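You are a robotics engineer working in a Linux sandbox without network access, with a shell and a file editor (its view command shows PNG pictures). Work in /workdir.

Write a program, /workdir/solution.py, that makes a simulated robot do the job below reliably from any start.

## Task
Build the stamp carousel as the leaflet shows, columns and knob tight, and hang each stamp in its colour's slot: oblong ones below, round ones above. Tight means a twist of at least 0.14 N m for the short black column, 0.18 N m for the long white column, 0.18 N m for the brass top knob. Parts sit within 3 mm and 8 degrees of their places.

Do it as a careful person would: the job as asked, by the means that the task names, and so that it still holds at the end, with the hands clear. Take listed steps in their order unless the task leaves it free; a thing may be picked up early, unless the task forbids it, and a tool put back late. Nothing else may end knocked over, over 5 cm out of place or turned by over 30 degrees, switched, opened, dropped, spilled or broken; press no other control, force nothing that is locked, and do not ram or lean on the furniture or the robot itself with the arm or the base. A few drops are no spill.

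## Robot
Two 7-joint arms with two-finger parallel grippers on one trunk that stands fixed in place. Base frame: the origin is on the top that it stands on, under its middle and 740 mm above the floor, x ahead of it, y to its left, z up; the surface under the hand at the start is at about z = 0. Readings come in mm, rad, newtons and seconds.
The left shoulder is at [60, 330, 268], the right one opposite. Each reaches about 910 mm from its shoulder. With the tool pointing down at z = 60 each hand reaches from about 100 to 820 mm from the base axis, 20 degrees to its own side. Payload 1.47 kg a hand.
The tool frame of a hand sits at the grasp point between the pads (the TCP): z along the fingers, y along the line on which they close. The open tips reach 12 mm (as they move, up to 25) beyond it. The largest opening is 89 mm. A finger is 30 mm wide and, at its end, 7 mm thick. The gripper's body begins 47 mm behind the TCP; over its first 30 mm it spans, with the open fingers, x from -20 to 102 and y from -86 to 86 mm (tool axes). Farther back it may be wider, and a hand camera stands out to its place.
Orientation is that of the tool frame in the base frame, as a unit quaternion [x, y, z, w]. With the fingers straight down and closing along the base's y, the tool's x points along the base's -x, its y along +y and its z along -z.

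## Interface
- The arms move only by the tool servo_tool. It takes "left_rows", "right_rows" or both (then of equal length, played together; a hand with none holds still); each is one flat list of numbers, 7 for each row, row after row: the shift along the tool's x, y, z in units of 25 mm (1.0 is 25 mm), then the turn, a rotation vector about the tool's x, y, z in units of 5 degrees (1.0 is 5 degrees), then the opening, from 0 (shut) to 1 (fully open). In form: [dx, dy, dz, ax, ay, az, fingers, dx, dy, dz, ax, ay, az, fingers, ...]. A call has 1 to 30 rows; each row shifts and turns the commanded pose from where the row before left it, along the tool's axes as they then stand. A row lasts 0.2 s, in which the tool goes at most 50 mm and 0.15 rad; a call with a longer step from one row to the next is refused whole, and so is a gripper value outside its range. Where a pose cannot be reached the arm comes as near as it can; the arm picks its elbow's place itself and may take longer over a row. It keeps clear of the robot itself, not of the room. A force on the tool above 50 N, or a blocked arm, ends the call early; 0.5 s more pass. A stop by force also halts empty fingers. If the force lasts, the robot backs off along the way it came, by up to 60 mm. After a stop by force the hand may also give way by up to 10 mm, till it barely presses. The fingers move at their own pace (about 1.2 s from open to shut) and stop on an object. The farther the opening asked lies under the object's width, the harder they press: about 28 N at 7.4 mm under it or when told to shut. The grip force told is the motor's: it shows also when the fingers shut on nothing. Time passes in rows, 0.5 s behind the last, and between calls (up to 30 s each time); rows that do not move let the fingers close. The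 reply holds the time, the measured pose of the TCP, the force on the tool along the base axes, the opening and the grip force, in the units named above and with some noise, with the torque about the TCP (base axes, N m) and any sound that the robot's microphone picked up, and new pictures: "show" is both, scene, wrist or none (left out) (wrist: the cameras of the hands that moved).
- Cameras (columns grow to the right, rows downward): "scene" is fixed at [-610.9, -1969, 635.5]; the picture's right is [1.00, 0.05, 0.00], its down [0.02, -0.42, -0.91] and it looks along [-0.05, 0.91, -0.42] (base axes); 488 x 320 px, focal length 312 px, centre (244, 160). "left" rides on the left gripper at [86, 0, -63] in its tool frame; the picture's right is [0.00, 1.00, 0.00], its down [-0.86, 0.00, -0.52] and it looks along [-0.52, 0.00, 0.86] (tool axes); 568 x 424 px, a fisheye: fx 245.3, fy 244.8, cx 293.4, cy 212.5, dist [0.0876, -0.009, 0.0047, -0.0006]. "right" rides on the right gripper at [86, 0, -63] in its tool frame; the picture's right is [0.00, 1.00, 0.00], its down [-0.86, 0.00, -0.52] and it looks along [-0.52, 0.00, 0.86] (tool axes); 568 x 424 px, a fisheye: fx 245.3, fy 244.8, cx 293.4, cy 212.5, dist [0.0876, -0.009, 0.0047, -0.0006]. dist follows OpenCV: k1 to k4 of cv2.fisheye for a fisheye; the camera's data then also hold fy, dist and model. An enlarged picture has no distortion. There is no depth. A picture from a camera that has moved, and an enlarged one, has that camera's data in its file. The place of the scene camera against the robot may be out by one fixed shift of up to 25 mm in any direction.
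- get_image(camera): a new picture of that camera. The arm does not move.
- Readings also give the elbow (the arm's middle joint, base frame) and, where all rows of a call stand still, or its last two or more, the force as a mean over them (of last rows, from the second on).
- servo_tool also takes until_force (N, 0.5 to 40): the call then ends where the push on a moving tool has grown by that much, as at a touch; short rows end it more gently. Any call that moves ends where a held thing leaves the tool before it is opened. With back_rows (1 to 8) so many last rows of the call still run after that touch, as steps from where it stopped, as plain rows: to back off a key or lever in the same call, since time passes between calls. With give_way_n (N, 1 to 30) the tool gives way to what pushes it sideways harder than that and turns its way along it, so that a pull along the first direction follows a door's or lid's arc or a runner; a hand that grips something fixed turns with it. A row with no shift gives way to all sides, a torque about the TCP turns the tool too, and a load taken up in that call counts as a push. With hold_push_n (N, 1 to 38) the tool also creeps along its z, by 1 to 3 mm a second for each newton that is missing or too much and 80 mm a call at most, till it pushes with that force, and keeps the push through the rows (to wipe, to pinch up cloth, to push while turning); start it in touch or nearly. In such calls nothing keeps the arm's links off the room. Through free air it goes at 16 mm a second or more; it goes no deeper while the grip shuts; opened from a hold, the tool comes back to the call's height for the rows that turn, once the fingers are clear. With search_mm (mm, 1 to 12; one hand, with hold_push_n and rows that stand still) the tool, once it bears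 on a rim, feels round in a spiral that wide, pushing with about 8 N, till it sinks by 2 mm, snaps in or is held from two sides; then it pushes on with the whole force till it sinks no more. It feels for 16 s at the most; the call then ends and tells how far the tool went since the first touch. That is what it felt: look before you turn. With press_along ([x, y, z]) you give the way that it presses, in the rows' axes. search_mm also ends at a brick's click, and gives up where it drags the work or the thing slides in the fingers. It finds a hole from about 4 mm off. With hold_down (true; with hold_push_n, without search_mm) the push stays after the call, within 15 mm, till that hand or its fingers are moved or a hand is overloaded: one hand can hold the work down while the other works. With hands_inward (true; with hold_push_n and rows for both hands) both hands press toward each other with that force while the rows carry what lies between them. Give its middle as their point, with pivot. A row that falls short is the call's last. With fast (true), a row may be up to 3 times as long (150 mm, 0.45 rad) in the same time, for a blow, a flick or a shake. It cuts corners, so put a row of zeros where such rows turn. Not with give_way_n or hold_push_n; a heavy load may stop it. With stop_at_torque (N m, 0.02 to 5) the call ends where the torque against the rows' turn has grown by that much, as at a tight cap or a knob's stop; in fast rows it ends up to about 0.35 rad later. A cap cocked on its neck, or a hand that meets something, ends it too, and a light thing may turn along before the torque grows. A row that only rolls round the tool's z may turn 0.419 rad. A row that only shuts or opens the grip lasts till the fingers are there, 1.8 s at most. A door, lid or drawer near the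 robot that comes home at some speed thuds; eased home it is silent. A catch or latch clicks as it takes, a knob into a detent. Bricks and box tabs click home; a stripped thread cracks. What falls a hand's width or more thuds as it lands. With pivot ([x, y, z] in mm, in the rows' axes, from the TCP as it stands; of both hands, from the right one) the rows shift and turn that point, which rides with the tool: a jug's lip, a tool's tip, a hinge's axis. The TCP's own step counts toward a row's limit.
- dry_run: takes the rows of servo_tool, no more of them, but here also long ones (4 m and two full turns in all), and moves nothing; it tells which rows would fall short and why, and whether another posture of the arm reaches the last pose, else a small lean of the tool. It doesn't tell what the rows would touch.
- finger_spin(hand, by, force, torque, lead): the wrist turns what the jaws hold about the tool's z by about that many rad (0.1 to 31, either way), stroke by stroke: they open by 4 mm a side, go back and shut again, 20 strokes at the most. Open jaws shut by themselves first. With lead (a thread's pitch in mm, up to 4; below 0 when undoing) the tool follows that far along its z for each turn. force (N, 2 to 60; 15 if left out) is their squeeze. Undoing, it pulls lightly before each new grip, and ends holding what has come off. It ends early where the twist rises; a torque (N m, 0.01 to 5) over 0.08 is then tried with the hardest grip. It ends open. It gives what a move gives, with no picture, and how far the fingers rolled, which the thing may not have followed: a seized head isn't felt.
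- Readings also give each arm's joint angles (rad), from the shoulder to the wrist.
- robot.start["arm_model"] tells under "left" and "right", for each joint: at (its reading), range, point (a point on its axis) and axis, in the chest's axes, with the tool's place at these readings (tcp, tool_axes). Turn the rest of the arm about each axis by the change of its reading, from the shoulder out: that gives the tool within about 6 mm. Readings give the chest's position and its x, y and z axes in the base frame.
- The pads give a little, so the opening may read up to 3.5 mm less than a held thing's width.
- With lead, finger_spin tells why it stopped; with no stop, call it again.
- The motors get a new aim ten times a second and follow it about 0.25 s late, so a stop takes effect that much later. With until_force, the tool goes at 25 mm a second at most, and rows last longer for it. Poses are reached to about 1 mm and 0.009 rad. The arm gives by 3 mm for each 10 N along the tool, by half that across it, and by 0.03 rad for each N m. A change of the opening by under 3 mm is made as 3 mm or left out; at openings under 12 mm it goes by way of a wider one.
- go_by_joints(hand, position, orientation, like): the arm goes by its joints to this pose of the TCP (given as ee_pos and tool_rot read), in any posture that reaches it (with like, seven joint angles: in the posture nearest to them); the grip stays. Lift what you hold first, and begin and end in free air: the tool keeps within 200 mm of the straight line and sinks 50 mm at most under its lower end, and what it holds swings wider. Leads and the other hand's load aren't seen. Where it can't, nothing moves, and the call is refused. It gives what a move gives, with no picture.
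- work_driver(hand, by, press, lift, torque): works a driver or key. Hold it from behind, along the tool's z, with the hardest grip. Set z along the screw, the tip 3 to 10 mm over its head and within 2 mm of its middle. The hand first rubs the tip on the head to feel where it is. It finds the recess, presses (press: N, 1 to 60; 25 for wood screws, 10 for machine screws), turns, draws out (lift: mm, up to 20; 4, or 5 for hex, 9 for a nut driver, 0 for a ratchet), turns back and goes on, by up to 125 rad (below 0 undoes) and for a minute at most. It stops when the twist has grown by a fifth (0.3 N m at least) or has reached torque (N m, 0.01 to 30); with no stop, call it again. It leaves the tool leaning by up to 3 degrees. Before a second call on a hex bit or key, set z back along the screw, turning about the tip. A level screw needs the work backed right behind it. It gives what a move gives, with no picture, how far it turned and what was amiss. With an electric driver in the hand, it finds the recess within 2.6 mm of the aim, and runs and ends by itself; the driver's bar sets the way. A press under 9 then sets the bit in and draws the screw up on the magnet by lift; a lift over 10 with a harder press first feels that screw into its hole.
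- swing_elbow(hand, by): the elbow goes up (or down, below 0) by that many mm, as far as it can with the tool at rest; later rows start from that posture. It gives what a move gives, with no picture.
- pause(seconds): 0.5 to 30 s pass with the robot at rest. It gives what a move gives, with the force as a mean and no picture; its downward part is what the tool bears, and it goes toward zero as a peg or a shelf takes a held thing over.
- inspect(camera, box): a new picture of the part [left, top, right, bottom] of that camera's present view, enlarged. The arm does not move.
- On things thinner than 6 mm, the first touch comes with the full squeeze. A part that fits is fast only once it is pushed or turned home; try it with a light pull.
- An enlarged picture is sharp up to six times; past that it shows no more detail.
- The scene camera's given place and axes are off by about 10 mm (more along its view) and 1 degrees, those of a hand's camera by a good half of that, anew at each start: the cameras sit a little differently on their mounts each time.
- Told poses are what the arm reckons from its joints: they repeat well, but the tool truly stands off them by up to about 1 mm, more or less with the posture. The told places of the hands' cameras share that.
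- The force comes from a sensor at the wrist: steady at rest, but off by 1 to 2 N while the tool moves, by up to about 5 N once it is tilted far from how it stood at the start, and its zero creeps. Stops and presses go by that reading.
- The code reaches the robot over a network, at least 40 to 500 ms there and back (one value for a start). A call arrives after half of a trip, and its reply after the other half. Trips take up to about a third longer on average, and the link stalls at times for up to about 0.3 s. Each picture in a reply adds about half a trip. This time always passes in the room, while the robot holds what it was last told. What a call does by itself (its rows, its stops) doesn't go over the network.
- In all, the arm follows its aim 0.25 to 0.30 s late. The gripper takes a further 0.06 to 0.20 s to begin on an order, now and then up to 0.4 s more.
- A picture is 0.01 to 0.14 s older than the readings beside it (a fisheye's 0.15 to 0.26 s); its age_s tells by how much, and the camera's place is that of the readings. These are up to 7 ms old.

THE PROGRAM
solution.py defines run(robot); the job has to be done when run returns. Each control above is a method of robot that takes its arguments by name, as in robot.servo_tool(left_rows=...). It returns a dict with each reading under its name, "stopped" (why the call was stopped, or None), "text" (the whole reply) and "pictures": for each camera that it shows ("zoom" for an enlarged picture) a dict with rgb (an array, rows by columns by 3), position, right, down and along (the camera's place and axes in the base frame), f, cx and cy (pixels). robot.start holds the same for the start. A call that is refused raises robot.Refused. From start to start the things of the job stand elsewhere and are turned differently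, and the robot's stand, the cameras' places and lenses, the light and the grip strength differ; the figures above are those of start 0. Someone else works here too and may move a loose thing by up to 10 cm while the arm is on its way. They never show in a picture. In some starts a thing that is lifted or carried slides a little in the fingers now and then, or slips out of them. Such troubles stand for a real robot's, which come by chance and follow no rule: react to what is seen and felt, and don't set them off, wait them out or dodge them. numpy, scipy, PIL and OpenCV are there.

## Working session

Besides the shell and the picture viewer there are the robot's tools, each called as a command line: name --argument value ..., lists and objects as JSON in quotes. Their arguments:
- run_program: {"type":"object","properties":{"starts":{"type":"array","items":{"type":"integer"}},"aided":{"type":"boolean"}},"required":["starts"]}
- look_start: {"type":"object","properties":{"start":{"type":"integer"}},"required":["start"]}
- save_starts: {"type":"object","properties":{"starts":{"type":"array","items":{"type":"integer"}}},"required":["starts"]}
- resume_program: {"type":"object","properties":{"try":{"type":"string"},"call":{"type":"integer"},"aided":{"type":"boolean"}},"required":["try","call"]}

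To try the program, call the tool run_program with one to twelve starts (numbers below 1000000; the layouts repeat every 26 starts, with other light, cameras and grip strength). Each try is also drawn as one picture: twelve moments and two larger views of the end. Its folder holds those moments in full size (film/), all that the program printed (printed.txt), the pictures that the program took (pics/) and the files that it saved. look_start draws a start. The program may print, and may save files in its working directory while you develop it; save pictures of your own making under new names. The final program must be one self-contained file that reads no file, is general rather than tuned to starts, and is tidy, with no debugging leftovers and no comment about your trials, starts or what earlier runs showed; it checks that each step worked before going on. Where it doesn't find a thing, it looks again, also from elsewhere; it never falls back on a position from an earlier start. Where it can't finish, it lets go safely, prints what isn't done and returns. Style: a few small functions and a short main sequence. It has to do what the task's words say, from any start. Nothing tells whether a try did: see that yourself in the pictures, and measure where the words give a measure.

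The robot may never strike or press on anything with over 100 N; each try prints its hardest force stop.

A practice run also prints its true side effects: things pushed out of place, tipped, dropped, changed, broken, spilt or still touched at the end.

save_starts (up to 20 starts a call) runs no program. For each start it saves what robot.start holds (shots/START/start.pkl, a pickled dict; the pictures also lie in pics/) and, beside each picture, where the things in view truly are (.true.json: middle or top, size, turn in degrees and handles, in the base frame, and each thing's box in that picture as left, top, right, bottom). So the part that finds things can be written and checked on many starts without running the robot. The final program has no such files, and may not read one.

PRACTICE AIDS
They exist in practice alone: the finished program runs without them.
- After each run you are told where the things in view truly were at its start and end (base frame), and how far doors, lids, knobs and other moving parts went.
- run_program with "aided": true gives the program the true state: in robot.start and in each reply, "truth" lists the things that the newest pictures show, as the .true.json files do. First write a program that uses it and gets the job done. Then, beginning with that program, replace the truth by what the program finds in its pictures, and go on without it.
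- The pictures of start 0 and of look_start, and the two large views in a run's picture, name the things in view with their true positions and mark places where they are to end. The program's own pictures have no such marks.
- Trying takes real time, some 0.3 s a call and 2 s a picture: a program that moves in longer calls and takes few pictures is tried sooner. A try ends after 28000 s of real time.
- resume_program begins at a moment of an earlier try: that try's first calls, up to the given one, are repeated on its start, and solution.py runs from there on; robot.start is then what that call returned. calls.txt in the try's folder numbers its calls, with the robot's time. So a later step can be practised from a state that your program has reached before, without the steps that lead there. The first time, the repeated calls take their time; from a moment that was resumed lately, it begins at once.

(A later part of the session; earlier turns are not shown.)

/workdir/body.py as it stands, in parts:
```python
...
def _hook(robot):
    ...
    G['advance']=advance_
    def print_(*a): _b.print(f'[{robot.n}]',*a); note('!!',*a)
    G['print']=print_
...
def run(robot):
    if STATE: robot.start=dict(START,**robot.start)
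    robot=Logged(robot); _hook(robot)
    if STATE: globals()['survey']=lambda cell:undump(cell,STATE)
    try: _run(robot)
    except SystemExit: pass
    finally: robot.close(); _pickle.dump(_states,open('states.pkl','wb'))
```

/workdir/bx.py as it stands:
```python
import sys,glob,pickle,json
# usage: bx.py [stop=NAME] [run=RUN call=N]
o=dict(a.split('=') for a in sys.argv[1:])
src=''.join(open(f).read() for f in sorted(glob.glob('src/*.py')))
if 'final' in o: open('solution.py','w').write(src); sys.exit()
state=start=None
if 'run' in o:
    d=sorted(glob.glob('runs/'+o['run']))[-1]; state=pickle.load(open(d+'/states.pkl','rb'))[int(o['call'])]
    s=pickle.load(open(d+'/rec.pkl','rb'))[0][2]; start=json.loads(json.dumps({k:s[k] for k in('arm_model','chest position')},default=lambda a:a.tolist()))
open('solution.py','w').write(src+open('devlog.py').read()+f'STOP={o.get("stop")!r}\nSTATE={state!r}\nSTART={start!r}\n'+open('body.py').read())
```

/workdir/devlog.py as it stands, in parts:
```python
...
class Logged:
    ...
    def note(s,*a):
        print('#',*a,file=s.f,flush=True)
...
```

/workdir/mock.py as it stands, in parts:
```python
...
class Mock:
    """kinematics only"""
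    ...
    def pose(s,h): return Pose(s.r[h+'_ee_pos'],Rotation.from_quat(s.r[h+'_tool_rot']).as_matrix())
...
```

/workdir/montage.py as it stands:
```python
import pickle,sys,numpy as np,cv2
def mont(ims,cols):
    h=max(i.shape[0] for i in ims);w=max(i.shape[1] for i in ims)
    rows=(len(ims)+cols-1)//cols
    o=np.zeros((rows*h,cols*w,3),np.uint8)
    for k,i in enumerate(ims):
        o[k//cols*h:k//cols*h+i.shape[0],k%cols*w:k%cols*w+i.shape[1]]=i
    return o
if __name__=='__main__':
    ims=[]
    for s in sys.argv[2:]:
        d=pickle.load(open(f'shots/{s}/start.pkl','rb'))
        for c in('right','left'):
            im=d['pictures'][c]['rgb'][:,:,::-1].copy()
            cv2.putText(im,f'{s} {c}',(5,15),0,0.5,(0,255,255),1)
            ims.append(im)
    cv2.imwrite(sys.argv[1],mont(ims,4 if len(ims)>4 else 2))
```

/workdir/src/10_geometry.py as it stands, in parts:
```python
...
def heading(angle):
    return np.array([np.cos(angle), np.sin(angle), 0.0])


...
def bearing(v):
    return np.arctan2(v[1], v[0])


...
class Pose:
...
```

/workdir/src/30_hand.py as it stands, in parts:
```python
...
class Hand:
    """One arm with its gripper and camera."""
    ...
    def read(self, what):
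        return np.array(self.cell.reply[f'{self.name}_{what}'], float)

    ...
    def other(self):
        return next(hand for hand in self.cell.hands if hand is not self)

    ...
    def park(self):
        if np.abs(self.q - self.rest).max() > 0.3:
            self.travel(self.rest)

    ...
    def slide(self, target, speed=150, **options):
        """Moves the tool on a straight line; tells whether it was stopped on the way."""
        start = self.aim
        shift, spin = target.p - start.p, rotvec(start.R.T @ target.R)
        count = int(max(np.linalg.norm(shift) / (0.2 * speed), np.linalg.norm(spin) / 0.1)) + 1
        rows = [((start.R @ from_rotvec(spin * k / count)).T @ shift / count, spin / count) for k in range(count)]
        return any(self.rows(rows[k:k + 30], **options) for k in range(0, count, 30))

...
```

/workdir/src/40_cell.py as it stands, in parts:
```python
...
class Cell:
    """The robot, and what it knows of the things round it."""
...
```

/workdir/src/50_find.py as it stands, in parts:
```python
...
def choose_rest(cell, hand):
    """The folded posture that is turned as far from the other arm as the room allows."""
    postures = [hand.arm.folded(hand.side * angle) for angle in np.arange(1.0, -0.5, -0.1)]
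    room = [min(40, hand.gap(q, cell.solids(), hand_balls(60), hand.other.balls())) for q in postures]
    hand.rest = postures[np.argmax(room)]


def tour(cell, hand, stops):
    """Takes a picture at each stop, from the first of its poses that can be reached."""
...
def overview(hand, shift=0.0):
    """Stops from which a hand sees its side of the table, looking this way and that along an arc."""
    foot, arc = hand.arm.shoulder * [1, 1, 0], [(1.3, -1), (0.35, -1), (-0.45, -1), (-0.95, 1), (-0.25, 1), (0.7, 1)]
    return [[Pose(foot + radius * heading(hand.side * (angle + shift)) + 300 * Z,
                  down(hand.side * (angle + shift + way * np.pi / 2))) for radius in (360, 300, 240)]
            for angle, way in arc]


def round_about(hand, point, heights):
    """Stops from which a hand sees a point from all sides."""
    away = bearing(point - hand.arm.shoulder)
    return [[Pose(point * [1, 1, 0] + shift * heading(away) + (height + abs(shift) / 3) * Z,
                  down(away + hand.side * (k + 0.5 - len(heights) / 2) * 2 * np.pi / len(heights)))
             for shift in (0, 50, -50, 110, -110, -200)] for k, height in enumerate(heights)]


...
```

run_program --starts '[0,2,3,5,6,11]'

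```text
start 0: the program crashed; ended at 1 s after 1 calls; force stops 0; side effects: none; picture: runs/020_start0/film.png
truly, at the start (base frame, mm): large slotted disc middle [194.0, 517.0, 8.0], turned -128.0 degrees; red oblong stamp middle [79.0, 60.0, 33.0], turned -107.0 degrees; orange oblong stamp middle [349.0, -295.0, 33.0], turned -59.0 degrees; yellow oblong stamp middle [367.0, -161.0, 33.0], turned 12.0 degrees; green oblong stamp middle [427.0, 137.0, 33.0], turned 111.0 degrees; teal oblong stamp middle [129.0, -18.0, 33.0], turned 89.0 degrees; blue oblong stamp middle [422.0, -30.0, 33.0], turned 171.0 degrees; purple oblong stamp middle [484.0, 156.0, 33.0], turned 71.0 degrees; black oblong stamp middle [360.0, -6.0, 33.0], turned 145.0 degrees; small slotted disc middle [515.0, 570.0, 8.0], turned -177.0 degrees; red round stamp middle [418.0, 49.0, 33.0], turned 71.0 degrees; white round stamp middle [451.0, -136.0, 33.0], turned 93.0 degrees; green round stamp middle [254.0, -218.0, 33.0], turned 131.0 degrees; yellow round stamp middle [97.0, -235.0, 33.0], turned -36.0 degrees; blue round stamp middle [139.0, 100.0, 33.0], turned 73.0 degrees; black round stamp middle [238.0, -161.0, 33.0], turned -39.0 degrees
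truly, at the end (base frame, mm): large slotted disc middle [194.0, 517.0, 8.0], turned -128.0 degrees; red oblong stamp middle [79.0, 60.0, 33.0], turned -107.0 degrees; orange oblong stamp middle [349.0, -295.0, 33.0], turned -59.0 degrees; yellow oblong stamp middle [367.0, -161.0, 33.0], turned 12.0 degrees; green oblong stamp middle [427.0, 137.0, 33.0], turned 111.0 degrees; teal oblong stamp middle [129.0, -18.0, 33.0], turned 89.0 degrees; blue oblong stamp middle [422.0, -30.0, 33.0], turned 171.0 degrees; purple oblong stamp middle [484.0, 156.0, 33.0], turned 71.0 degrees; black oblong stamp middle [360.0, -6.0, 33.0], turned 145.0 degrees; small slotted disc middle [515.0, 570.0, 8.0], turned -177.0 degrees; red round stamp middle [418.0, 49.0, 33.0], turned 71.0 degrees; white round stamp middle [451.0, -136.0, 33.0], turned 93.0 degrees; green round stamp middle [254.0, -218.0, 33.0], turned 131.0 degrees; yellow round stamp middle [97.0, -235.0, 33.0], turned -36.0 degrees; blue round stamp middle [139.0, 100.0, 33.0], turned 73.0 degrees; black round stamp middle [238.0, -161.0, 33.0], turned -39.0 degrees
 recent call last):
  File "solution.py", line 1672, in run
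    try: _run(robot)
         ~~~~^^^^^^^
  File "solution.py", line 1568, in run
    if any(attempt(cell, survey) for _ in range(3)):
       ~~~^^^^^^^^^^^^^^^^^^^^^^^^^^^^^^^^^^^^^^^^^
  File "solution.py", line 1568, in <genexpr>
    if any(attempt(cell, survey) for _ in range(3)):
           ~~~~~~~^^^^^^^^^^^^^^
  File "solution.py", line 1537, in attempt
    step(cell, *arguments)
    ~~~~^^^^^^^^^^^^^^^^^^
  File "solution.py", line 1025, in survey
    find_base(cell)
    ~~~~~~~~~^^^^^^
  File "solution.py", line 887, in find_base
    hand.slide(Pose(foot + 290 * heading(bearing(hand.pose.p - foot)) + 360 * Z, hand.pose.R))
    ~~~~~~~~~~^^^^^^^^^^^^^^^^^^^^^^^^^^^^^^^^^^^^^^^^^^^^^^^^^^^^^^^^^^^^^^^^^^^^^^^^^^^^^^^^
  File "solution.py", line 756, in slide
    return any(self.rows(rows[k:k + 30], **options) for k in range(0, count, 30))
  File "solution.py", line 756, in <genexpr>
    return any(self.rows(rows[k:k + 30], **options) for k in range(0, count, 30))
               ~~~~~~~~~^^^^^^^^^^^^^^^^^^^^^^^^^^^
  File "solution.py", line 741, in rows
    reply = self.cell.call('servo_tool', **{self.name + '_rows': flat}, **options)
  File "solution.py", line 815, in call
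    reply = getattr(self.robot, control)(**arguments)
  File "solution.py", line 1606, in f
    if name!='pause': print(line.replace("'",'').replace(', ',','),*extra,file=s.f,flush=True)
                      ~~~~~^^^^^^^^^^^^^^^^^^^^^^^^^^^^^^^^^^^^^^^^^^^^^^^^^^^^^^^^^^^^^^^^^^^
TypeError: _hook.<locals>.print_() got an unexpected keyword argument 'file'

During handling of the above exception, another exception occurred:

Traceback (most recent call last):
  File "solution.py", line 1674, in run
    finally: robot.close(); _pickle.dump(_states,open('states.pkl','wb'))
             ~~~~~~~~~~~^^
  File "solution.py", line 1610, in close
    _pickle.dump(s.rec,open('rec.pkl','wb')); s.note('real time %.0f'%(_time.time()-s.t0))
                                              ~~~~~~^^^^^^^^^^^^^^^^^^^^^^^^^^^^^^^^^^^^^^
  File "solution.py", line 1583, in note
    print('#',*a,file=s.f,flush=True)
    ~~~~~^^^^^^^^^^^^^^^^^^^^^^^^^^^^
TypeError: _hook.<locals>.print_() got an unexpected keyword argument 'file'

start 2: the program crashed; ended at 2 s after 1 calls; force stops 0; side effects: none; picture: runs/020_start2/film.png
truly, at the start (base frame, mm): large slotted disc middle [246.0, 487.0, 8.0], turned 48.0 degrees; red oblong stamp middle [318.0, -78.0, 33.0], turned -65.0 degrees; orange oblong stamp middle [335.0, -217.0, 33.0], turned -99.0 degrees; yellow oblong stamp middle [255.0, -273.0, 33.0], turned -151.0 degrees; green oblong stamp middle [530.0, -235.0, 33.0], turned -168.0 degrees; teal oblong stamp middle [452.0, 221.0, 33.0], turned -163.0 degrees; blue oblong stamp middle [194.0, 122.0, 33.0], turned 129.0 degrees; purple oblong stamp middle [195.0, -148.0, 33.0], turned -62.0 degrees; black oblong stamp middle [325.0, -310.0, 33.0],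 turned -14.0 degrees; small slotted disc middle [562.0, 519.0, 8.0], turned 109.0 degrees; red round stamp middle [412.0, -175.0, 33.0], turned 90.0 degrees; white round stamp middle [167.0, -214.0, 33.0], turned -1.0 degrees; green round stamp middle [390.0, -76.0, 33.0], turned -156.0 degrees; yellow round stamp middle [205.0, -332.0, 33.0], turned 126.0 degrees; blue round stamp middle [434.0, 51.0, 33.0], turned 86.0 degrees; black round stamp middle [156.0, -409.0, 33.0], turned 68.0 degrees
truly, at the end (base frame, mm): large slotted disc middle [246.0, 487.0, 8.0], turned 48.0 degrees; red oblong stamp middle [318.0, -78.0, 33.0], turned -65.0 degrees; orange oblong stamp middle [335.0, -217.0, 33.0], turned -99.0 degrees; yellow oblong stamp middle [255.0, -273.0, 33.0], turned -151.0 degrees; green oblong stamp middle [530.0, -235.0, 33.0], turned -168.0 degrees; teal oblong stamp middle [452.0, 221.0, 33.0], turned -163.0 degrees; blue oblong stamp middle [194.0, 122.0, 33.0], turned 129.0 degrees; purple oblong stamp middle [195.0, -148.0, 33.0], turned -62.0 degrees; black oblong stamp middle [325.0, -310.0, 33.0], turned -14.0 degrees; small slotted disc middle [562.0, 519.0, 8.0], turned 109.0 degrees; red round stamp middle [412.0, -175.0, 33.0], turned 90.0 degrees; white round stamp middle [167.0, -214.0, 33.0], turned -1.0 degrees; green round stamp middle [390.0, -76.0, 33.0], turned -156.0 degrees; yellow round stamp middle [205.0, -332.0, 33.0], turned 126.0 degrees; blue round stamp middle [434.0, 51.0, 33.0], turned 86.0 degrees; black round stamp middle [156.0, -409.0, 33.0], turned 68.0 degrees
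 recent call last):
  File "solution.py", line 1672, in run
    try: _run(robot)
         ~~~~^^^^^^^
  File "solution.py", line 1568, in run
    if any(attempt(cell, survey) for _ in range(3)):
       ~~~^^^^^^^^^^^^^^^^^^^^^^^^^^^^^^^^^^^^^^^^^
  File "solution.py", line 1568, in <genexpr>
    if any(attempt(cell, survey) for _ in range(3)):
           ~~~~~~~^^^^^^^^^^^^^^
  File "solution.py", line 1537, in attempt
    step(cell, *arguments)
    ~~~~^^^^^^^^^^^^^^^^^^
  File "solution.py", line 1025, in survey
    find_base(cell)
    ~~~~~~~~~^^^^^^
  File "solution.py", line 887, in find_base
    hand.slide(Pose(foot + 290 * heading(bearing(hand.pose.p - foot)) + 360 * Z, hand.pose.R))
    ~~~~~~~~~~^^^^^^^^^^^^^^^^^^^^^^^^^^^^^^^^^^^^^^^^^^^^^^^^^^^^^^^^^^^^^^^^^^^^^^^^^^^^^^^^
  File "solution.py", line 756, in slide
    return any(self.rows(rows[k:k + 30], **options) for k in range(0, count, 30))
  File "solution.py", line 756, in <genexpr>
    return any(self.rows(rows[k:k + 30], **options) for k in range(0, count, 30))
               ~~~~~~~~~^^^^^^^^^^^^^^^^^^^^^^^^^^^
  File "solution.py", line 741, in rows
    reply = self.cell.call('servo_tool', **{self.name + '_rows': flat}, **options)
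  File "solution.py", line 815, in call
    reply = getattr(self.robot, control)(**arguments)
  File "solution.py", line 1606, in f
    if name!='pause': print(line.replace("'",'').replace(', ',','),*extra,file=s.f,flush=True)
                      ~~~~~^^^^^^^^^^^^^^^^^^^^^^^^^^^^^^^^^^^^^^^^^^^^^^^^^^^^^^^^^^^^^^^^^^^
TypeError: _hook.<locals>.print_() got an unexpected keyword argument 'file'

During handling of the above exception, another exception occurred:

Traceback (most recent call last):
  File "solution.py", line 1674, in run
    finally: robot.close(); _pickle.dump(_states,open('states.pkl','wb'))
             ~~~~~~~~~~~^^
  File "solution.py", line 1610, in close
    _pickle.dump(s.rec,open('rec.pkl','wb')); s.note('real time %.0f'%(_time.time()-s.t0))
                                              ~~~~~~^^^^^^^^^^^^^^^^^^^^^^^^^^^^^^^^^^^^^^
  File "solution.py", line 1583, in note
    print('#',*a,file=s.f,flush=True)
    ~~~~~^^^^^^^^^^^^^^^^^^^^^^^^^^^^
TypeError: _hook.<locals>.print_() got an unexpected keyword argument 'file'

start 3: the program crashed; ended at 1 s after 1 calls; force stops 0; side effects: none; picture: runs/020_start3/film.png
truly, at the start (base frame, mm): large slotted disc middle [280.0, 373.0, 8.0], turned 74.0 degrees; red oblong stamp middle [361.0, -93.0, 33.0], turned -75.0 degrees; orange oblong stamp middle [268.0, -167.0, 33.0], turned 162.0 degrees; yellow oblong stamp middle [319.0, -413.0, 33.0], turned 85.0 degrees; green oblong stamp middle [340.0, -312.0, 33.0], turned 104.0 degrees; teal oblong stamp middle [493.0, 58.0, 33.0], turned 85.0 degrees; blue oblong stamp middle [442.0, 8.0, 33.0], turned -5.0 degrees; purple oblong stamp middle [112.0, -54.0, 33.0], turned 121.0 degrees; black oblong stamp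 middle [363.0, -209.0, 33.0], turned -56.0 degrees; small slotted disc middle [482.0, 594.0, 8.0], turned -73.0 degrees; red round stamp middle [458.0, -341.0, 33.0], turned -102.0 degrees; white round stamp middle [504.0, -135.0, 33.0], turned -171.0 degrees; green round stamp middle [294.0, -102.0, 33.0], turned -175.0 degrees; yellow round stamp middle [295.0, -21.0, 33.0], turned -68.0 degrees; blue round stamp middle [163.0, 152.0, 33.0], turned -87.0 degrees; black round stamp middle [118.0, 84.0, 33.0], turned 179.0 degrees
truly, at the end (base frame, mm): large slotted disc middle [280.0, 373.0, 8.0], turned 74.0 degrees; red oblong stamp middle [361.0, -93.0, 33.0], turned -75.0 degrees; orange oblong stamp middle [268.0, -167.0, 33.0], turned 162.0 degrees; yellow oblong stamp middle [319.0, -413.0, 33.0], turned 85.0 degrees; green oblong stamp middle [340.0, -312.0, 33.0], turned 104.0 degrees; teal oblong stamp middle [493.0, 58.0, 33.0], turned 85.0 degrees; blue oblong stamp middle [442.0, 8.0, 33.0], turned -5.0 degrees; purple oblong stamp middle [112.0, -54.0, 33.0], turned 121.0 degrees; black oblong stamp middle [363.0, -209.0, 33.0], turned -56.0 degrees; small slotted disc middle [482.0, 594.0, 8.0], turned -73.0 degrees; red round stamp middle [458.0, -341.0, 33.0], turned -102.0 degrees; white round stamp middle [504.0, -135.0, 33.0], turned -171.0 degrees; green round stamp middle [294.0, -102.0, 33.0], turned -175.0 degrees; yellow round stamp middle [295.0, -21.0, 33.0], turned -68.0 degrees; blue round stamp middle [163.0, 152.0, 33.0], turned -87.0 degrees; black round stamp middle [118.0, 84.0, 33.0], turned 179.0 degrees
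 recent call last):
  File "solution.py", line 1672, in run
    try: _run(robot)
         ~~~~^^^^^^^
  File "solution.py", line 1568, in run
    if any(attempt(cell, survey) for _ in range(3)):
       ~~~^^^^^^^^^^^^^^^^^^^^^^^^^^^^^^^^^^^^^^^^^
  File "solution.py", line 1568, in <genexpr>
    if any(attempt(cell, survey) for _ in range(3)):
           ~~~~~~~^^^^^^^^^^^^^^
  File "solution.py", line 1537, in attempt
    step(cell, *arguments)
    ~~~~^^^^^^^^^^^^^^^^^^
  File "solution.py", line 1025, in survey
    find_base(cell)
    ~~~~~~~~~^^^^^^
  File "solution.py", line 887, in find_base
    hand.slide(Pose(foot + 290 * heading(bearing(hand.pose.p - foot)) + 360 * Z, hand.pose.R))
    ~~~~~~~~~~^^^^^^^^^^^^^^^^^^^^^^^^^^^^^^^^^^^^^^^^^^^^^^^^^^^^^^^^^^^^^^^^^^^^^^^^^^^^^^^^
  File "solution.py", line 756, in slide
    return any(self.rows(rows[k:k + 30], **options) for k in range(0, count, 30))
  File "solution.py", line 756, in <genexpr>
    return any(self.rows(rows[k:k + 30], **options) for k in range(0, count, 30))
               ~~~~~~~~~^^^^^^^^^^^^^^^^^^^^^^^^^^^
  File "solution.py", line 741, in rows
    reply = self.cell.call('servo_tool', **{self.name + '_rows': flat}, **options)
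  File "solution.py", line 815, in call
    reply = getattr(self.robot, control)(**arguments)
  File "solution.py", line 1606, in f
    if name!='pause': print(line.replace("'",'').replace(', ',','),*extra,file=s.f,flush=True)
                      ~~~~~^^^^^^^^^^^^^^^^^^^^^^^^^^^^^^^^^^^^^^^^^^^^^^^^^^^^^^^^^^^^^^^^^^^
TypeError: _hook.<locals>.print_() got an unexpected keyword argument 'file'

During handling of the above exception, another exception occurred:

Traceback (most recent call last):
  File "solution.py", line 1674, in run
    finally: robot.close(); _pickle.dump(_states,open('states.pkl','wb'))
             ~~~~~~~~~~~^^
  File "solution.py", line 1610, in close
    _pickle.dump(s.rec,open('rec.pkl','wb')); s.note('real time %.0f'%(_time.time()-s.t0))
                                              ~~~~~~^^^^^^^^^^^^^^^^^^^^^^^^^^^^^^^^^^^^^^
  File "solution.py", line 1583, in note
    print('#',*a,file=s.f,flush=True)
    ~~~~~^^^^^^^^^^^^^^^^^^^^^^^^^^^^
TypeError: _hook.<locals>.print_() got an unexpected keyword argument 'file'

start 5: the program crashed; ended at 2 s after 1 calls; force stops 0; side effects: none; picture: runs/020_start5/film.png
truly, at the start (base frame, mm): large slotted disc middle [1.0, 523.0, 8.0], turned 69.0 degrees; red oblong stamp middle [150.0, -271.0, 33.0], turned -6.0 degrees; orange oblong stamp middle [222.0, -110.0, 33.0], turned 150.0 degrees; yellow oblong stamp middle [230.0, -226.0, 33.0], turned -119.0 degrees; green oblong stamp middle [125.0, -178.0, 33.0], turned -130.0 degrees; teal oblong stamp middle [305.0, 91.0, 33.0], turned -69.0 degrees; blue oblong stamp middle [-32.0, -118.0, 33.0], turned -39.0 degrees; purple oblong stamp middle [45.0, 165.0, 33.0], turned -81.0 degrees; black oblong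 stamp middle [277.0, -56.0, 33.0], turned -176.0 degrees; small slotted disc middle [330.0, 519.0, 8.0], turned -44.0 degrees; red round stamp middle [106.0, 45.0, 33.0], turned -15.0 degrees; white round stamp middle [358.0, -163.0, 33.0], turned -59.0 degrees; green round stamp middle [286.0, -331.0, 33.0], turned 168.0 degrees; yellow round stamp middle [217.0, -8.0, 33.0], turned -126.0 degrees; blue round stamp middle [168.0, -45.0, 33.0], turned -95.0 degrees; black round stamp middle [105.0, -96.0, 33.0], turned 45.0 degrees
truly, at the end (base frame, mm): large slotted disc middle [1.0, 523.0, 8.0], turned 69.0 degrees; red oblong stamp middle [150.0, -271.0, 33.0], turned -6.0 degrees; orange oblong stamp middle [222.0, -110.0, 33.0], turned 150.0 degrees; yellow oblong stamp middle [230.0, -226.0, 33.0], turned -119.0 degrees; green oblong stamp middle [125.0, -178.0, 33.0], turned -130.0 degrees; teal oblong stamp middle [305.0, 91.0, 33.0], turned -69.0 degrees; blue oblong stamp middle [-32.0, -118.0, 33.0], turned -39.0 degrees; purple oblong stamp middle [45.0, 165.0, 33.0], turned -81.0 degrees; black oblong stamp middle [277.0, -56.0, 33.0], turned -176.0 degrees; small slotted disc middle [330.0, 519.0, 8.0], turned -44.0 degrees; red round stamp middle [106.0, 45.0, 33.0], turned -15.0 degrees; white round stamp middle [358.0, -163.0, 33.0], turned -59.0 degrees; green round stamp middle [286.0, -331.0, 33.0], turned 168.0 degrees; yellow round stamp middle [217.0, -8.0, 33.0], turned -126.0 degrees; blue round stamp middle [168.0, -45.0, 33.0], turned -95.0 degrees; black round stamp middle [105.0, -96.0, 33.0], turned 45.0 degrees
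 recent call last):
  File "solution.py", line 1672, in run
    try: _run(robot)
         ~~~~^^^^^^^
  File "solution.py", line 1568, in run
    if any(attempt(cell, survey) for _ in range(3)):
       ~~~^^^^^^^^^^^^^^^^^^^^^^^^^^^^^^^^^^^^^^^^^
  File "solution.py", line 1568, in <genexpr>
    if any(attempt(cell, survey) for _ in range(3)):
           ~~~~~~~^^^^^^^^^^^^^^
  File "solution.py", line 1537, in attempt
    step(cell, *arguments)
    ~~~~^^^^^^^^^^^^^^^^^^
  File "solution.py", line 1025, in survey
    find_base(cell)
    ~~~~~~~~~^^^^^^
  File "solution.py", line 887, in find_base
    hand.slide(Pose(foot + 290 * heading(bearing(hand.pose.p - foot)) + 360 * Z, hand.pose.R))
    ~~~~~~~~~~^^^^^^^^^^^^^^^^^^^^^^^^^^^^^^^^^^^^^^^^^^^^^^^^^^^^^^^^^^^^^^^^^^^^^^^^^^^^^^^^
  File "solution.py", line 756, in slide
    return any(self.rows(rows[k:k + 30], **options) for k in range(0, count, 30))
  File "solution.py", line 756, in <genexpr>
    return any(self.rows(rows[k:k + 30], **options) for k in range(0, count, 30))
               ~~~~~~~~~^^^^^^^^^^^^^^^^^^^^^^^^^^^
  File "solution.py", line 741, in rows
    reply = self.cell.call('servo_tool', **{self.name + '_rows': flat}, **options)
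  File "solution.py", line 815, in call
    reply = getattr(self.robot, control)(**arguments)
  File "solution.py", line 1606, in f
    if name!='pause': print(line.replace("'",'').replace(', ',','),*extra,file=s.f,flush=True)
                      ~~~~~^^^^^^^^^^^^^^^^^^^^^^^^^^^^^^^^^^^^^^^^^^^^^^^^^^^^^^^^^^^^^^^^^^^
TypeError: _hook.<locals>.print_() got an unexpected keyword argument 'file'

During handling of the above exception, another exception occurred:

Traceback (most recent call last):
  File "solution.py", line 1674, in run
    finally: robot.close(); _pickle.dump(_states,open('states.pkl','wb'))
             ~~~~~~~~~~~^^
  File "solution.py", line 1610, in close
    _pickle.dump(s.rec,open('rec.pkl','wb')); s.note('real time %.0f'%(_time.time()-s.t0))
                                              ~~~~~~^^^^^^^^^^^^^^^^^^^^^^^^^^^^^^^^^^^^^^
  File "solution.py", line 1583, in note
    print('#',*a,file=s.f,flush=True)
    ~~~~~^^^^^^^^^^^^^^^^^^^^^^^^^^^^
TypeError: _hook.<locals>.print_() got an unexpected keyword argument 'file'

start 6: the program crashed; ended at 2 s after 1 calls; force stops 0; side effects: none; picture: runs/020_start6/film.png
truly, at the start (base frame, mm): large slotted disc middle [274.0, 339.0, 8.0], turned -109.0 degrees; red oblong stamp middle [385.0, -110.0, 33.0], turned -168.0 degrees; orange oblong stamp middle [426.0, -229.0, 33.0], turned -83.0 degrees; yellow oblong stamp middle [127.0, -88.0, 33.0], turned 14.0 degrees; green oblong stamp middle [368.0, -189.0, 33.0], turned 61.0 degrees; teal oblong stamp middle [469.0, -80.0, 33.0], turned -73.0 degrees; blue oblong stamp middle [314.0, -352.0, 33.0], turned -30.0 degrees; purple oblong stamp middle [195.0, -176.0, 33.0], turned -89.0 degrees; black oblong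 stamp middle [406.0, -313.0, 33.0], turned -95.0 degrees; small slotted disc middle [560.0, 346.0, 8.0], turned 94.0 degrees; red round stamp middle [299.0, -415.0, 33.0], turned 87.0 degrees; white round stamp middle [293.0, -296.0, 33.0], turned -9.0 degrees; green round stamp middle [497.0, -396.0, 33.0], turned -51.0 degrees; yellow round stamp middle [425.0, -386.0, 33.0], turned 41.0 degrees; blue round stamp middle [216.0, -320.0, 33.0], turned 35.0 degrees; black round stamp middle [242.0, -135.0, 33.0], turned 56.0 degrees
truly, at the end (base frame, mm): large slotted disc middle [274.0, 339.0, 8.0], turned -109.0 degrees; red oblong stamp middle [385.0, -110.0, 33.0], turned -168.0 degrees; orange oblong stamp middle [426.0, -229.0, 33.0], turned -83.0 degrees; yellow oblong stamp middle [127.0, -88.0, 33.0], turned 14.0 degrees; green oblong stamp middle [368.0, -189.0, 33.0], turned 61.0 degrees; teal oblong stamp middle [469.0, -80.0, 33.0], turned -73.0 degrees; blue oblong stamp middle [314.0, -352.0, 33.0], turned -30.0 degrees; purple oblong stamp middle [195.0, -176.0, 33.0], turned -89.0 degrees; black oblong stamp middle [406.0, -313.0, 33.0], turned -95.0 degrees; small slotted disc middle [560.0, 346.0, 8.0], turned 94.0 degrees; red round stamp middle [299.0, -415.0, 33.0], turned 87.0 degrees; white round stamp middle [293.0, -296.0, 33.0], turned -9.0 degrees; green round stamp middle [497.0, -396.0, 33.0], turned -51.0 degrees; yellow round stamp middle [425.0, -386.0, 33.0], turned 41.0 degrees; blue round stamp middle [216.0, -320.0, 33.0], turned 35.0 degrees; black round stamp middle [242.0, -135.0, 33.0], turned 56.0 degrees
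 recent call last):
  File "solution.py", line 1672, in run
    try: _run(robot)
         ~~~~^^^^^^^
  File "solution.py", line 1568, in run
    if any(attempt(cell, survey) for _ in range(3)):
       ~~~^^^^^^^^^^^^^^^^^^^^^^^^^^^^^^^^^^^^^^^^^
  File "solution.py", line 1568, in <genexpr>
    if any(attempt(cell, survey) for _ in range(3)):
           ~~~~~~~^^^^^^^^^^^^^^
  File "solution.py", line 1537, in attempt
    step(cell, *arguments)
    ~~~~^^^^^^^^^^^^^^^^^^
  File "solution.py", line 1025, in survey
    find_base(cell)
    ~~~~~~~~~^^^^^^
  File "solution.py", line 887, in find_base
    hand.slide(Pose(foot + 290 * heading(bearing(hand.pose.p - foot)) + 360 * Z, hand.pose.R))
    ~~~~~~~~~~^^^^^^^^^^^^^^^^^^^^^^^^^^^^^^^^^^^^^^^^^^^^^^^^^^^^^^^^^^^^^^^^^^^^^^^^^^^^^^^^
  File "solution.py", line 756, in slide
    return any(self.rows(rows[k:k + 30], **options) for k in range(0, count, 30))
  File "solution.py", line 756, in <genexpr>
    return any(self.rows(rows[k:k + 30], **options) for k in range(0, count, 30))
               ~~~~~~~~~^^^^^^^^^^^^^^^^^^^^^^^^^^^
  File "solution.py", line 741, in rows
    reply = self.cell.call('servo_tool', **{self.name + '_rows': flat}, **options)
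  File "solution.py", line 815, in call
    reply = getattr(self.robot, control)(**arguments)
  File "solution.py", line 1606, in f
    if name!='pause': print(line.replace("'",'').replace(', ',','),*extra,file=s.f,flush=True)
                      ~~~~~^^^^^^^^^^^^^^^^^^^^^^^^^^^^^^^^^^^^^^^^^^^^^^^^^^^^^^^^^^^^^^^^^^^
TypeError: _hook.<locals>.print_() got an unexpected keyword argument 'file'

During handling of the above exception, another exception occurred:

Traceback (most recent call last):
  File "solution.py", line 1674, in run
    finally: robot.close(); _pickle.dump(_states,open('states.pkl','wb'))
             ~~~~~~~~~~~^^
  File "solution.py", line 1610, in close
    _pickle.dump(s.rec,open('rec.pkl','wb')); s.note('real time %.0f'%(_time.time()-s.t0))
                                              ~~~~~~^^^^^^^^^^^^^^^^^^^^^^^^^^^^^^^^^^^^^^
  File "solution.py", line 1583, in note
    print('#',*a,file=s.f,flush=True)
    ~~~~~^^^^^^^^^^^^^^^^^^^^^^^^^^^^
TypeError: _hook.<locals>.print_() got an unexpected keyword argument 'file'

start 11: the program crashed; ended at 2 s after 1 calls; force stops 0; side effects: none; picture: runs/020_start11/film.png
truly, at the start (base frame, mm): large slotted disc middle [265.0, 384.0, 8.0], turned -172.0 degrees; red oblong stamp middle [367.0, 25.0, 33.0], turned 117.0 degrees; orange oblong stamp middle [394.0, 192.0, 33.0], turned -97.0 degrees; yellow oblong stamp middle [388.0, 101.0, 33.0], turned -164.0 degrees; green oblong stamp middle [413.0, -116.0, 33.0], turned -71.0 degrees; teal oblong stamp middle [270.0, -111.0, 33.0], turned -140.0 degrees; blue oblong stamp middle [143.0, 140.0, 33.0], turned -102.0 degrees; black oblong stamp middle [98.0, 58.0, 33.0], turned 173.0 degrees; small slotted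 disc middle [318.0, 635.0, 8.0], turned 51.0 degrees; red round stamp middle [195.0, -153.0, 33.0], turned -90.0 degrees; white round stamp middle [196.0, -356.0, 33.0], turned -30.0 degrees; green round stamp middle [299.0, -31.0, 33.0], turned -56.0 degrees; yellow round stamp middle [201.0, -264.0, 33.0], turned -141.0 degrees; blue round stamp middle [438.0, 42.0, 33.0], turned 67.0 degrees; black round stamp middle [359.0, -263.0, 33.0], turned 80.0 degrees; long white column middle [425.0, 340.0, 13.0], turned 125.0 degrees
truly, at the end (base frame, mm): large slotted disc middle [265.0, 384.0, 8.0], turned -172.0 degrees; red oblong stamp middle [367.0, 25.0, 33.0], turned 117.0 degrees; orange oblong stamp middle [394.0, 192.0, 33.0], turned -97.0 degrees; yellow oblong stamp middle [388.0, 101.0, 33.0], turned -164.0 degrees; green oblong stamp middle [413.0, -116.0, 33.0], turned -71.0 degrees; teal oblong stamp middle [270.0, -111.0, 33.0], turned -140.0 degrees; blue oblong stamp middle [143.0, 140.0, 33.0], turned -102.0 degrees; black oblong stamp middle [98.0, 58.0, 33.0], turned 173.0 degrees; small slotted disc middle [318.0, 635.0, 8.0], turned 51.0 degrees; red round stamp middle [195.0, -153.0, 33.0], turned -90.0 degrees; white round stamp middle [196.0, -356.0, 33.0], turned -30.0 degrees; green round stamp middle [299.0, -31.0, 33.0], turned -56.0 degrees; yellow round stamp middle [201.0, -264.0, 33.0], turned -141.0 degrees; blue round stamp middle [438.0, 42.0, 33.0], turned 67.0 degrees; black round stamp middle [359.0, -263.0, 33.0], turned 80.0 degrees; long white column middle [425.0, 340.0, 13.0], turned 125.0 degrees
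 recent call last):
  File "solution.py", line 1672, in run
    try: _run(robot)
         ~~~~^^^^^^^
  File "solution.py", line 1568, in run
    if any(attempt(cell, survey) for _ in range(3)):
       ~~~^^^^^^^^^^^^^^^^^^^^^^^^^^^^^^^^^^^^^^^^^
  File "solution.py", line 1568, in <genexpr>
    if any(attempt(cell, survey) for _ in range(3)):
           ~~~~~~~^^^^^^^^^^^^^^
  File "solution.py", line 1537, in attempt
    step(cell, *arguments)
    ~~~~^^^^^^^^^^^^^^^^^^
  File "solution.py", line 1025, in survey
    find_base(cell)
    ~~~~~~~~~^^^^^^
  File "solution.py", line 887, in find_base
    hand.slide(Pose(foot + 290 * heading(bearing(hand.pose.p - foot)) + 360 * Z, hand.pose.R))
    ~~~~~~~~~~^^^^^^^^^^^^^^^^^^^^^^^^^^^^^^^^^^^^^^^^^^^^^^^^^^^^^^^^^^^^^^^^^^^^^^^^^^^^^^^^
  File "solution.py", line 756, in slide
    return any(self.rows(rows[k:k + 30], **options) for k in range(0, count, 30))
  File "solution.py", line 756, in <genexpr>
    return any(self.rows(rows[k:k + 30], **options) for k in range(0, count, 30))
               ~~~~~~~~~^^^^^^^^^^^^^^^^^^^^^^^^^^^
  File "solution.py", line 741, in rows
    reply = self.cell.call('servo_tool', **{self.name + '_rows': flat}, **options)
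  File "solution.py", line 815, in call
    reply = getattr(self.robot, control)(**arguments)
  File "solution.py", line 1606, in f
    if name!='pause': print(line.replace("'",'').replace(', ',','),*extra,file=s.f,flush=True)
                      ~~~~~^^^^^^^^^^^^^^^^^^^^^^^^^^^^^^^^^^^^^^^^^^^^^^^^^^^^^^^^^^^^^^^^^^^
TypeError: _hook.<locals>.print_() got an unexpected keyword argument 'file'

During handling of the above exception, another exception occurred:

Traceback (most recent call last):
  File "solution.py", line 1674, in run
    finally: robot.close(); _pickle.dump(_states,open('states.pkl','wb'))
             ~~~~~~~~~~~^^
  File "solution.py", line 1610, in close
    _pickle.dump(s.rec,open('rec.pkl','wb')); s.note('real time %.0f'%(_time.time()-s.t0))
                                              ~~~~~~^^^^^^^^^^^^^^^^^^^^^^^^^^^^^^^^^^^^^^
  File "solution.py", line 1583, in note
    print('#',*a,file=s.f,flush=True)
    ~~~~~^^^^^^^^^^^^^^^^^^^^^^^^^^^^
TypeError: _hook.<locals>.print_() got an unexpected keyword argument 'file'
```

```bash
cd /workdir && python3 - <<'E'
s=open('body.py').read()
s=s.replace("""    def print_(*a): _b.print(f'[{robot.n}]',*a); note('!!',*a)""","""    def print_(*a,**k):
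        if k: return _b.print(*a,**k)
        _b.print(f'[{robot.n}]',*a); note('!!',*a)""")
s=s.replace("    except SystemExit: pass\n","    except SystemExit: pass\n    except Exception as e: robot.note(_tb.format_exc()); _b.print('CRASH',repr(e)[:200])\n")
open('body.py','w').write(s)
E
python3 bx.py "stop=short black column"
```

```text
(no output)
```

run_program --starts '[5]'

```text
start 5: the program ran to its end; ended at 216 s after 126 calls; force stops 0; side effects: none; picture: runs/021_start5/film.png
truly, at the start (base frame, mm): large slotted disc middle [1.0, 523.0, 8.0], turned 69.0 degrees; red oblong stamp middle [150.0, -271.0, 33.0], turned -6.0 degrees; orange oblong stamp middle [222.0, -110.0, 33.0], turned 150.0 degrees; yellow oblong stamp middle [230.0, -226.0, 33.0], turned -119.0 degrees; green oblong stamp middle [125.0, -178.0, 33.0], turned -130.0 degrees; teal oblong stamp middle [305.0, 91.0, 33.0], turned -69.0 degrees; blue oblong stamp middle [-32.0, -118.0, 33.0], turned -39.0 degrees; purple oblong stamp middle [45.0, 165.0, 33.0], turned -81.0 degrees; black oblong stamp middle [277.0, -56.0, 33.0], turned -176.0 degrees; small slotted disc middle [330.0, 519.0, 8.0], turned -44.0 degrees; red round stamp middle [106.0, 45.0, 33.0], turned -15.0 degrees; white round stamp middle [358.0, -163.0, 33.0], turned -59.0 degrees; green round stamp middle [286.0, -331.0, 33.0], turned 168.0 degrees; yellow round stamp middle [217.0, -8.0, 33.0], turned -126.0 degrees; blue round stamp middle [168.0, -45.0, 33.0], turned -95.0 degrees; black round stamp middle [105.0, -96.0, 33.0], turned 45.0 degrees
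truly, at the end (base frame, mm): large slotted disc middle [1.0, 523.0, 8.0], turned 69.0 degrees; red oblong stamp middle [150.0, -271.0, 33.0], turned -6.0 degrees; orange oblong stamp middle [222.0, -110.0, 33.0], turned 150.0 degrees; yellow oblong stamp middle [230.0, -226.0, 33.0], turned -119.0 degrees; green oblong stamp middle [125.0, -178.0, 33.0], turned -130.0 degrees; teal oblong stamp middle [305.0, 91.0, 33.0], turned -69.0 degrees; blue oblong stamp middle [-32.0, -118.0, 33.0], turned -39.0 degrees; purple oblong stamp middle [45.0, 165.0, 33.0], turned -81.0 degrees; black oblong stamp middle [277.0, -56.0, 33.0], turned -176.0 degrees; small slotted disc middle [330.0, 519.0, 8.0], turned -44.0 degrees; red round stamp middle [106.0, 45.0, 33.0], turned -15.0 degrees; white round stamp middle [358.0, -163.0, 33.0], turned -59.0 degrees; green round stamp middle [286.0, -331.0, 33.0], turned 168.0 degrees; yellow round stamp middle [217.0, -8.0, 33.0], turned -126.0 degrees; blue round stamp middle [168.0, -45.0, 33.0], turned -95.0 degrees; black round stamp middle [105.0, -96.0, 33.0], turned 45.0 degrees
[46] Trying again: there is no free way for the right arm.
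[95] Trying again: there is no free way for the right arm.
[122] Trying again: the left arm finds no way.
[123] Not done: short black column, large disc, long white column, red oblong stamp, orange oblong stamp, yellow oblong stamp, green oblong stamp, teal oblong stamp, blue oblong stamp, purple oblong stamp, black oblong stamp, small disc, brass knob, red round stamp, white round stamp, green round stamp, yellow round stamp, blue round stamp, black round stamp
```

```bash
cd /workdir && grep "^#" runs/021_start5/log.txt | cut -c1-170 | tail -26; tail -2 runs/021_start5/log.txt | cut -c1-60
```

```text
# !! Trying again: there is no free way for the right arm.
# == back_off 
# !! Trying again: there is no free way for the right arm.
# == back_off 
# !! Trying again: the left arm finds no way.
# == back_off 
# !! Not done: short black column, large disc, long white column, red oblong stamp, orange oblong stamp, yellow oblong stamp, green oblong stamp, teal oblong stamp, blue 
# real time 135
# !! Not done: short black column, large disc, long white co
# real time 135
```

```bash
cd /workdir && grep -v get_image runs/021_start5/log.txt | sed 's/ F\[[^]]*\] T\[[^]]*\]//; s/{position: [^}]*}//' | cut -c1-150 | awk 'NR<=5 || (NR>=17 && NR<=26)'; grep REFUSED runs/021_start5/log.txt | cut -c1-220 | tail -3; python3 - <<'E'
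import cv2,glob,os
from montage import mont
f=sorted(glob.glob('runs/021_start5/pics/*.png'),key=lambda f:int(os.path.basename(f).split('_')[0])); f=[x for x in f if '/000' not in x]
cv2.imwrite('v/a.png',mont([cv2.resize(cv2.imread(x),(380,284)) for x in f[:16]],4))
E
```

```text
1 1.7 servo_tool L {n: 5,d: [101.5,-37.7,-57.3],o: 89} p[331.3,430.8,359.4] w88.8
2 3.9 servo_tool R {n: 6,d: [113.8,-102.5,-82.5],o: 89} p[276.2,-136.7,359.7] w88.8
5 9.5 go_by_joints R  p[310.7,-278.7,356.7] w88.8 dq0.01 j[0.19,-0.75,0.01,2.3,0.0,1.59,-0.0]
6 15.3 go_by_joints L  p[140.3,619.4,300.2] w88.8 dq0.06 j[-1.24,-0.62,-0.05,2.38,-0.03,1.38,-1.54]
9 20.0 go_by_joints L  p[397.5,454.0,299.5] w88.8 dq0.02 j[-0.34,-0.4,-0.02,2.23,-0.0,1.32,-1.56]
41 77.8 go_by_joints R  p[269.4,-37.1,300.1] w88.8 dq0.03 j[0.31,-0.48,0.52,2.22,0.23,1.35,1.35]
44 82.0 go_by_joints R  p[408.4,-240.2,300.4] w88.8 dq0.03 j[0.22,-0.4,0.02,2.23,0.01,1.32,1.56]
# !! Trying again: there is no free way for the right arm.
# == back_off 
47 86.7 servo_tool R {n: 2,d: [0.0,0.0,-40.0],o: 89} p[409.0,-241.1,339.2] w88.8
48 88.0 servo_tool L {n: 2,d: [34.1,-0.4,-3.6],o: 89} p[216.2,574.7,360.0] w88.8
49 89.6 servo_tool R {n: 3,d: [0.1,70.0,-20.0],o: 89} p[341.0,-258.2,359.5] w88.8
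54 96.2 go_by_joints R  p[311.0,-278.5,356.4] w88.8 dq0.01 j[0.19,-0.75,0.0,2.3,0.0,1.59,0.0]
55 98.9 go_by_joints L  p[140.0,619.1,300.4] w88.8 dq0.06 j[-1.24,-0.62,-0.05,2.39,-0.03,1.37,-1.54]
58 103.7 go_by_joints L  p[397.9,454.2,299.9] w88.8 dq0.01 j[-0.34,-0.41,-0.01,2.23,-0.0,1.31,-1.57]
REFUSED go_by_joints ['left'] {'position': [167.7, 160.2, 60.0]} [0.34, -0.97, 1.0, 3.1, 0.98, 0.99, -2.98] it found no way there; nothing moved
REFUSED go_by_joints ['left'] {'position': [167.7, 160.2, 60.0]} [0.34, -0.97, 1.0, 3.1, 0.98, 0.99, -2.98] it found no way there; nothing moved
REFUSED go_by_joints ['left'] {'position': [167.7, 160.2, 60.0]} [0.34, -0.97, 1.0, 3.1, 0.98, 0.99, -2.98] it found no way there; nothing moved
```

```bash
cd /workdir && cat > t11.py <<'E'
from mock import *
Hand.look=lambda s:None
m=Mock(5); c=Cell(m)
for hand in c.hands:
    foot = hand.arm.shoulder * [1, 1, 0]
    hand.slide(Pose(foot + 290 * heading(bearing(hand.pose.p - foot)) + 360 * Z, hand.pose.R))
c.middle=np.array([167.7,160.2,0.]); c.base.pose=Pose(c.middle)
for h in c.hands: choose_rest(c,h); print(h.rest.round(2).tolist(), h.arm.limits.round(2).tolist())
for h in c.hands:
    h.other.park(); tour(c,h,overview(h)+round_about(h,c.middle,(60,170,60,170)))
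E
python3 t11.py 2>&1 | cut -c1-250 | tail -8; grep -v get_image runs/021_start5/log.txt | sed 's/ F\[[^]]*\] T\[[^]]*\]//; s/{position: [^}]*}//' | cut -c1-130 | awk 'NR>=6 && NR<=16'
```

```text
                    ~~~~^^^^^^^^^^^^^^^^^^^^^^^^^^^^^^^^^^^^^^^^^^^^^^^^^^^^^^^^^
  File "<string>", line 914, in tour
  File "<string>", line 728, in travel
  File "/workdir/lib.py", line 29, in route_dbg
    try: return _route(s,goal)
                ~~~~~~^^^^^^^^
  File "<string>", line 700, in route
lib.Trouble: there is no free way for the right arm
12 24.5 go_by_joints L  p[384.2,174.4,300.4] w88.8 dq0.01 j[0.45,-0.4,-0.0,2.23,0.0,1.32,-1.58]
15 30.9 go_by_joints L  p[269.9,38.6,299.6] w88.8 dq0.03 j[0.92,-0.41,0.02,2.23,0.01,1.32,1.56]
18 34.5 go_by_joints L  p[350.7,257.2,299.9] w88.8 dq0.03 j[0.22,-0.62,0.02,2.39,0.01,1.38,1.55]
21 39.2 go_by_joints L  p[335.9,561.8,299.7] w88.8 dq0.00 j[-0.7,-0.4,0.0,2.23,0.0,1.32,1.57]
24 44.4 go_by_joints L  p[151.0,312.7,401.2] w88.8 dq0.01 j[0.19,-1.2,0.0,2.3,0.0,2.04,-0.39]
25 47.6 go_by_joints L  p[182.1,111.3,76.4] w88.8 dq0.02 j[1.08,-0.5,-0.02,3.0,-0.02,0.64,-2.34]
28 52.3 go_by_joints L  p[158.0,154.7,170.1] w88.8 dq0.01 j[1.05,-1.03,0.01,2.96,0.01,1.21,-0.79]
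31 57.7 go_by_joints L  p[181.9,111.9,76.3] w88.8 dq0.01 j[1.06,-0.5,-0.0,3.0,0.0,0.65,0.78]
34 62.4 go_by_joints L  p[157.3,155.5,170.4] w88.8 dq0.04 j[1.1,-1.03,-0.03,2.96,-0.03,1.22,2.39]
37 68.7 go_by_joints L  p[197.7,545.8,356.6] w88.8 dq0.03 j[-0.97,-0.75,-0.02,2.3,-0.01,1.59,0.02]
38 71.5 go_by_joints R  p[383.7,-172.9,299.6] w88.8 dq0.01 j[0.46,-0.4,-0.0,2.23,-0.0,1.32,-1.57]
```

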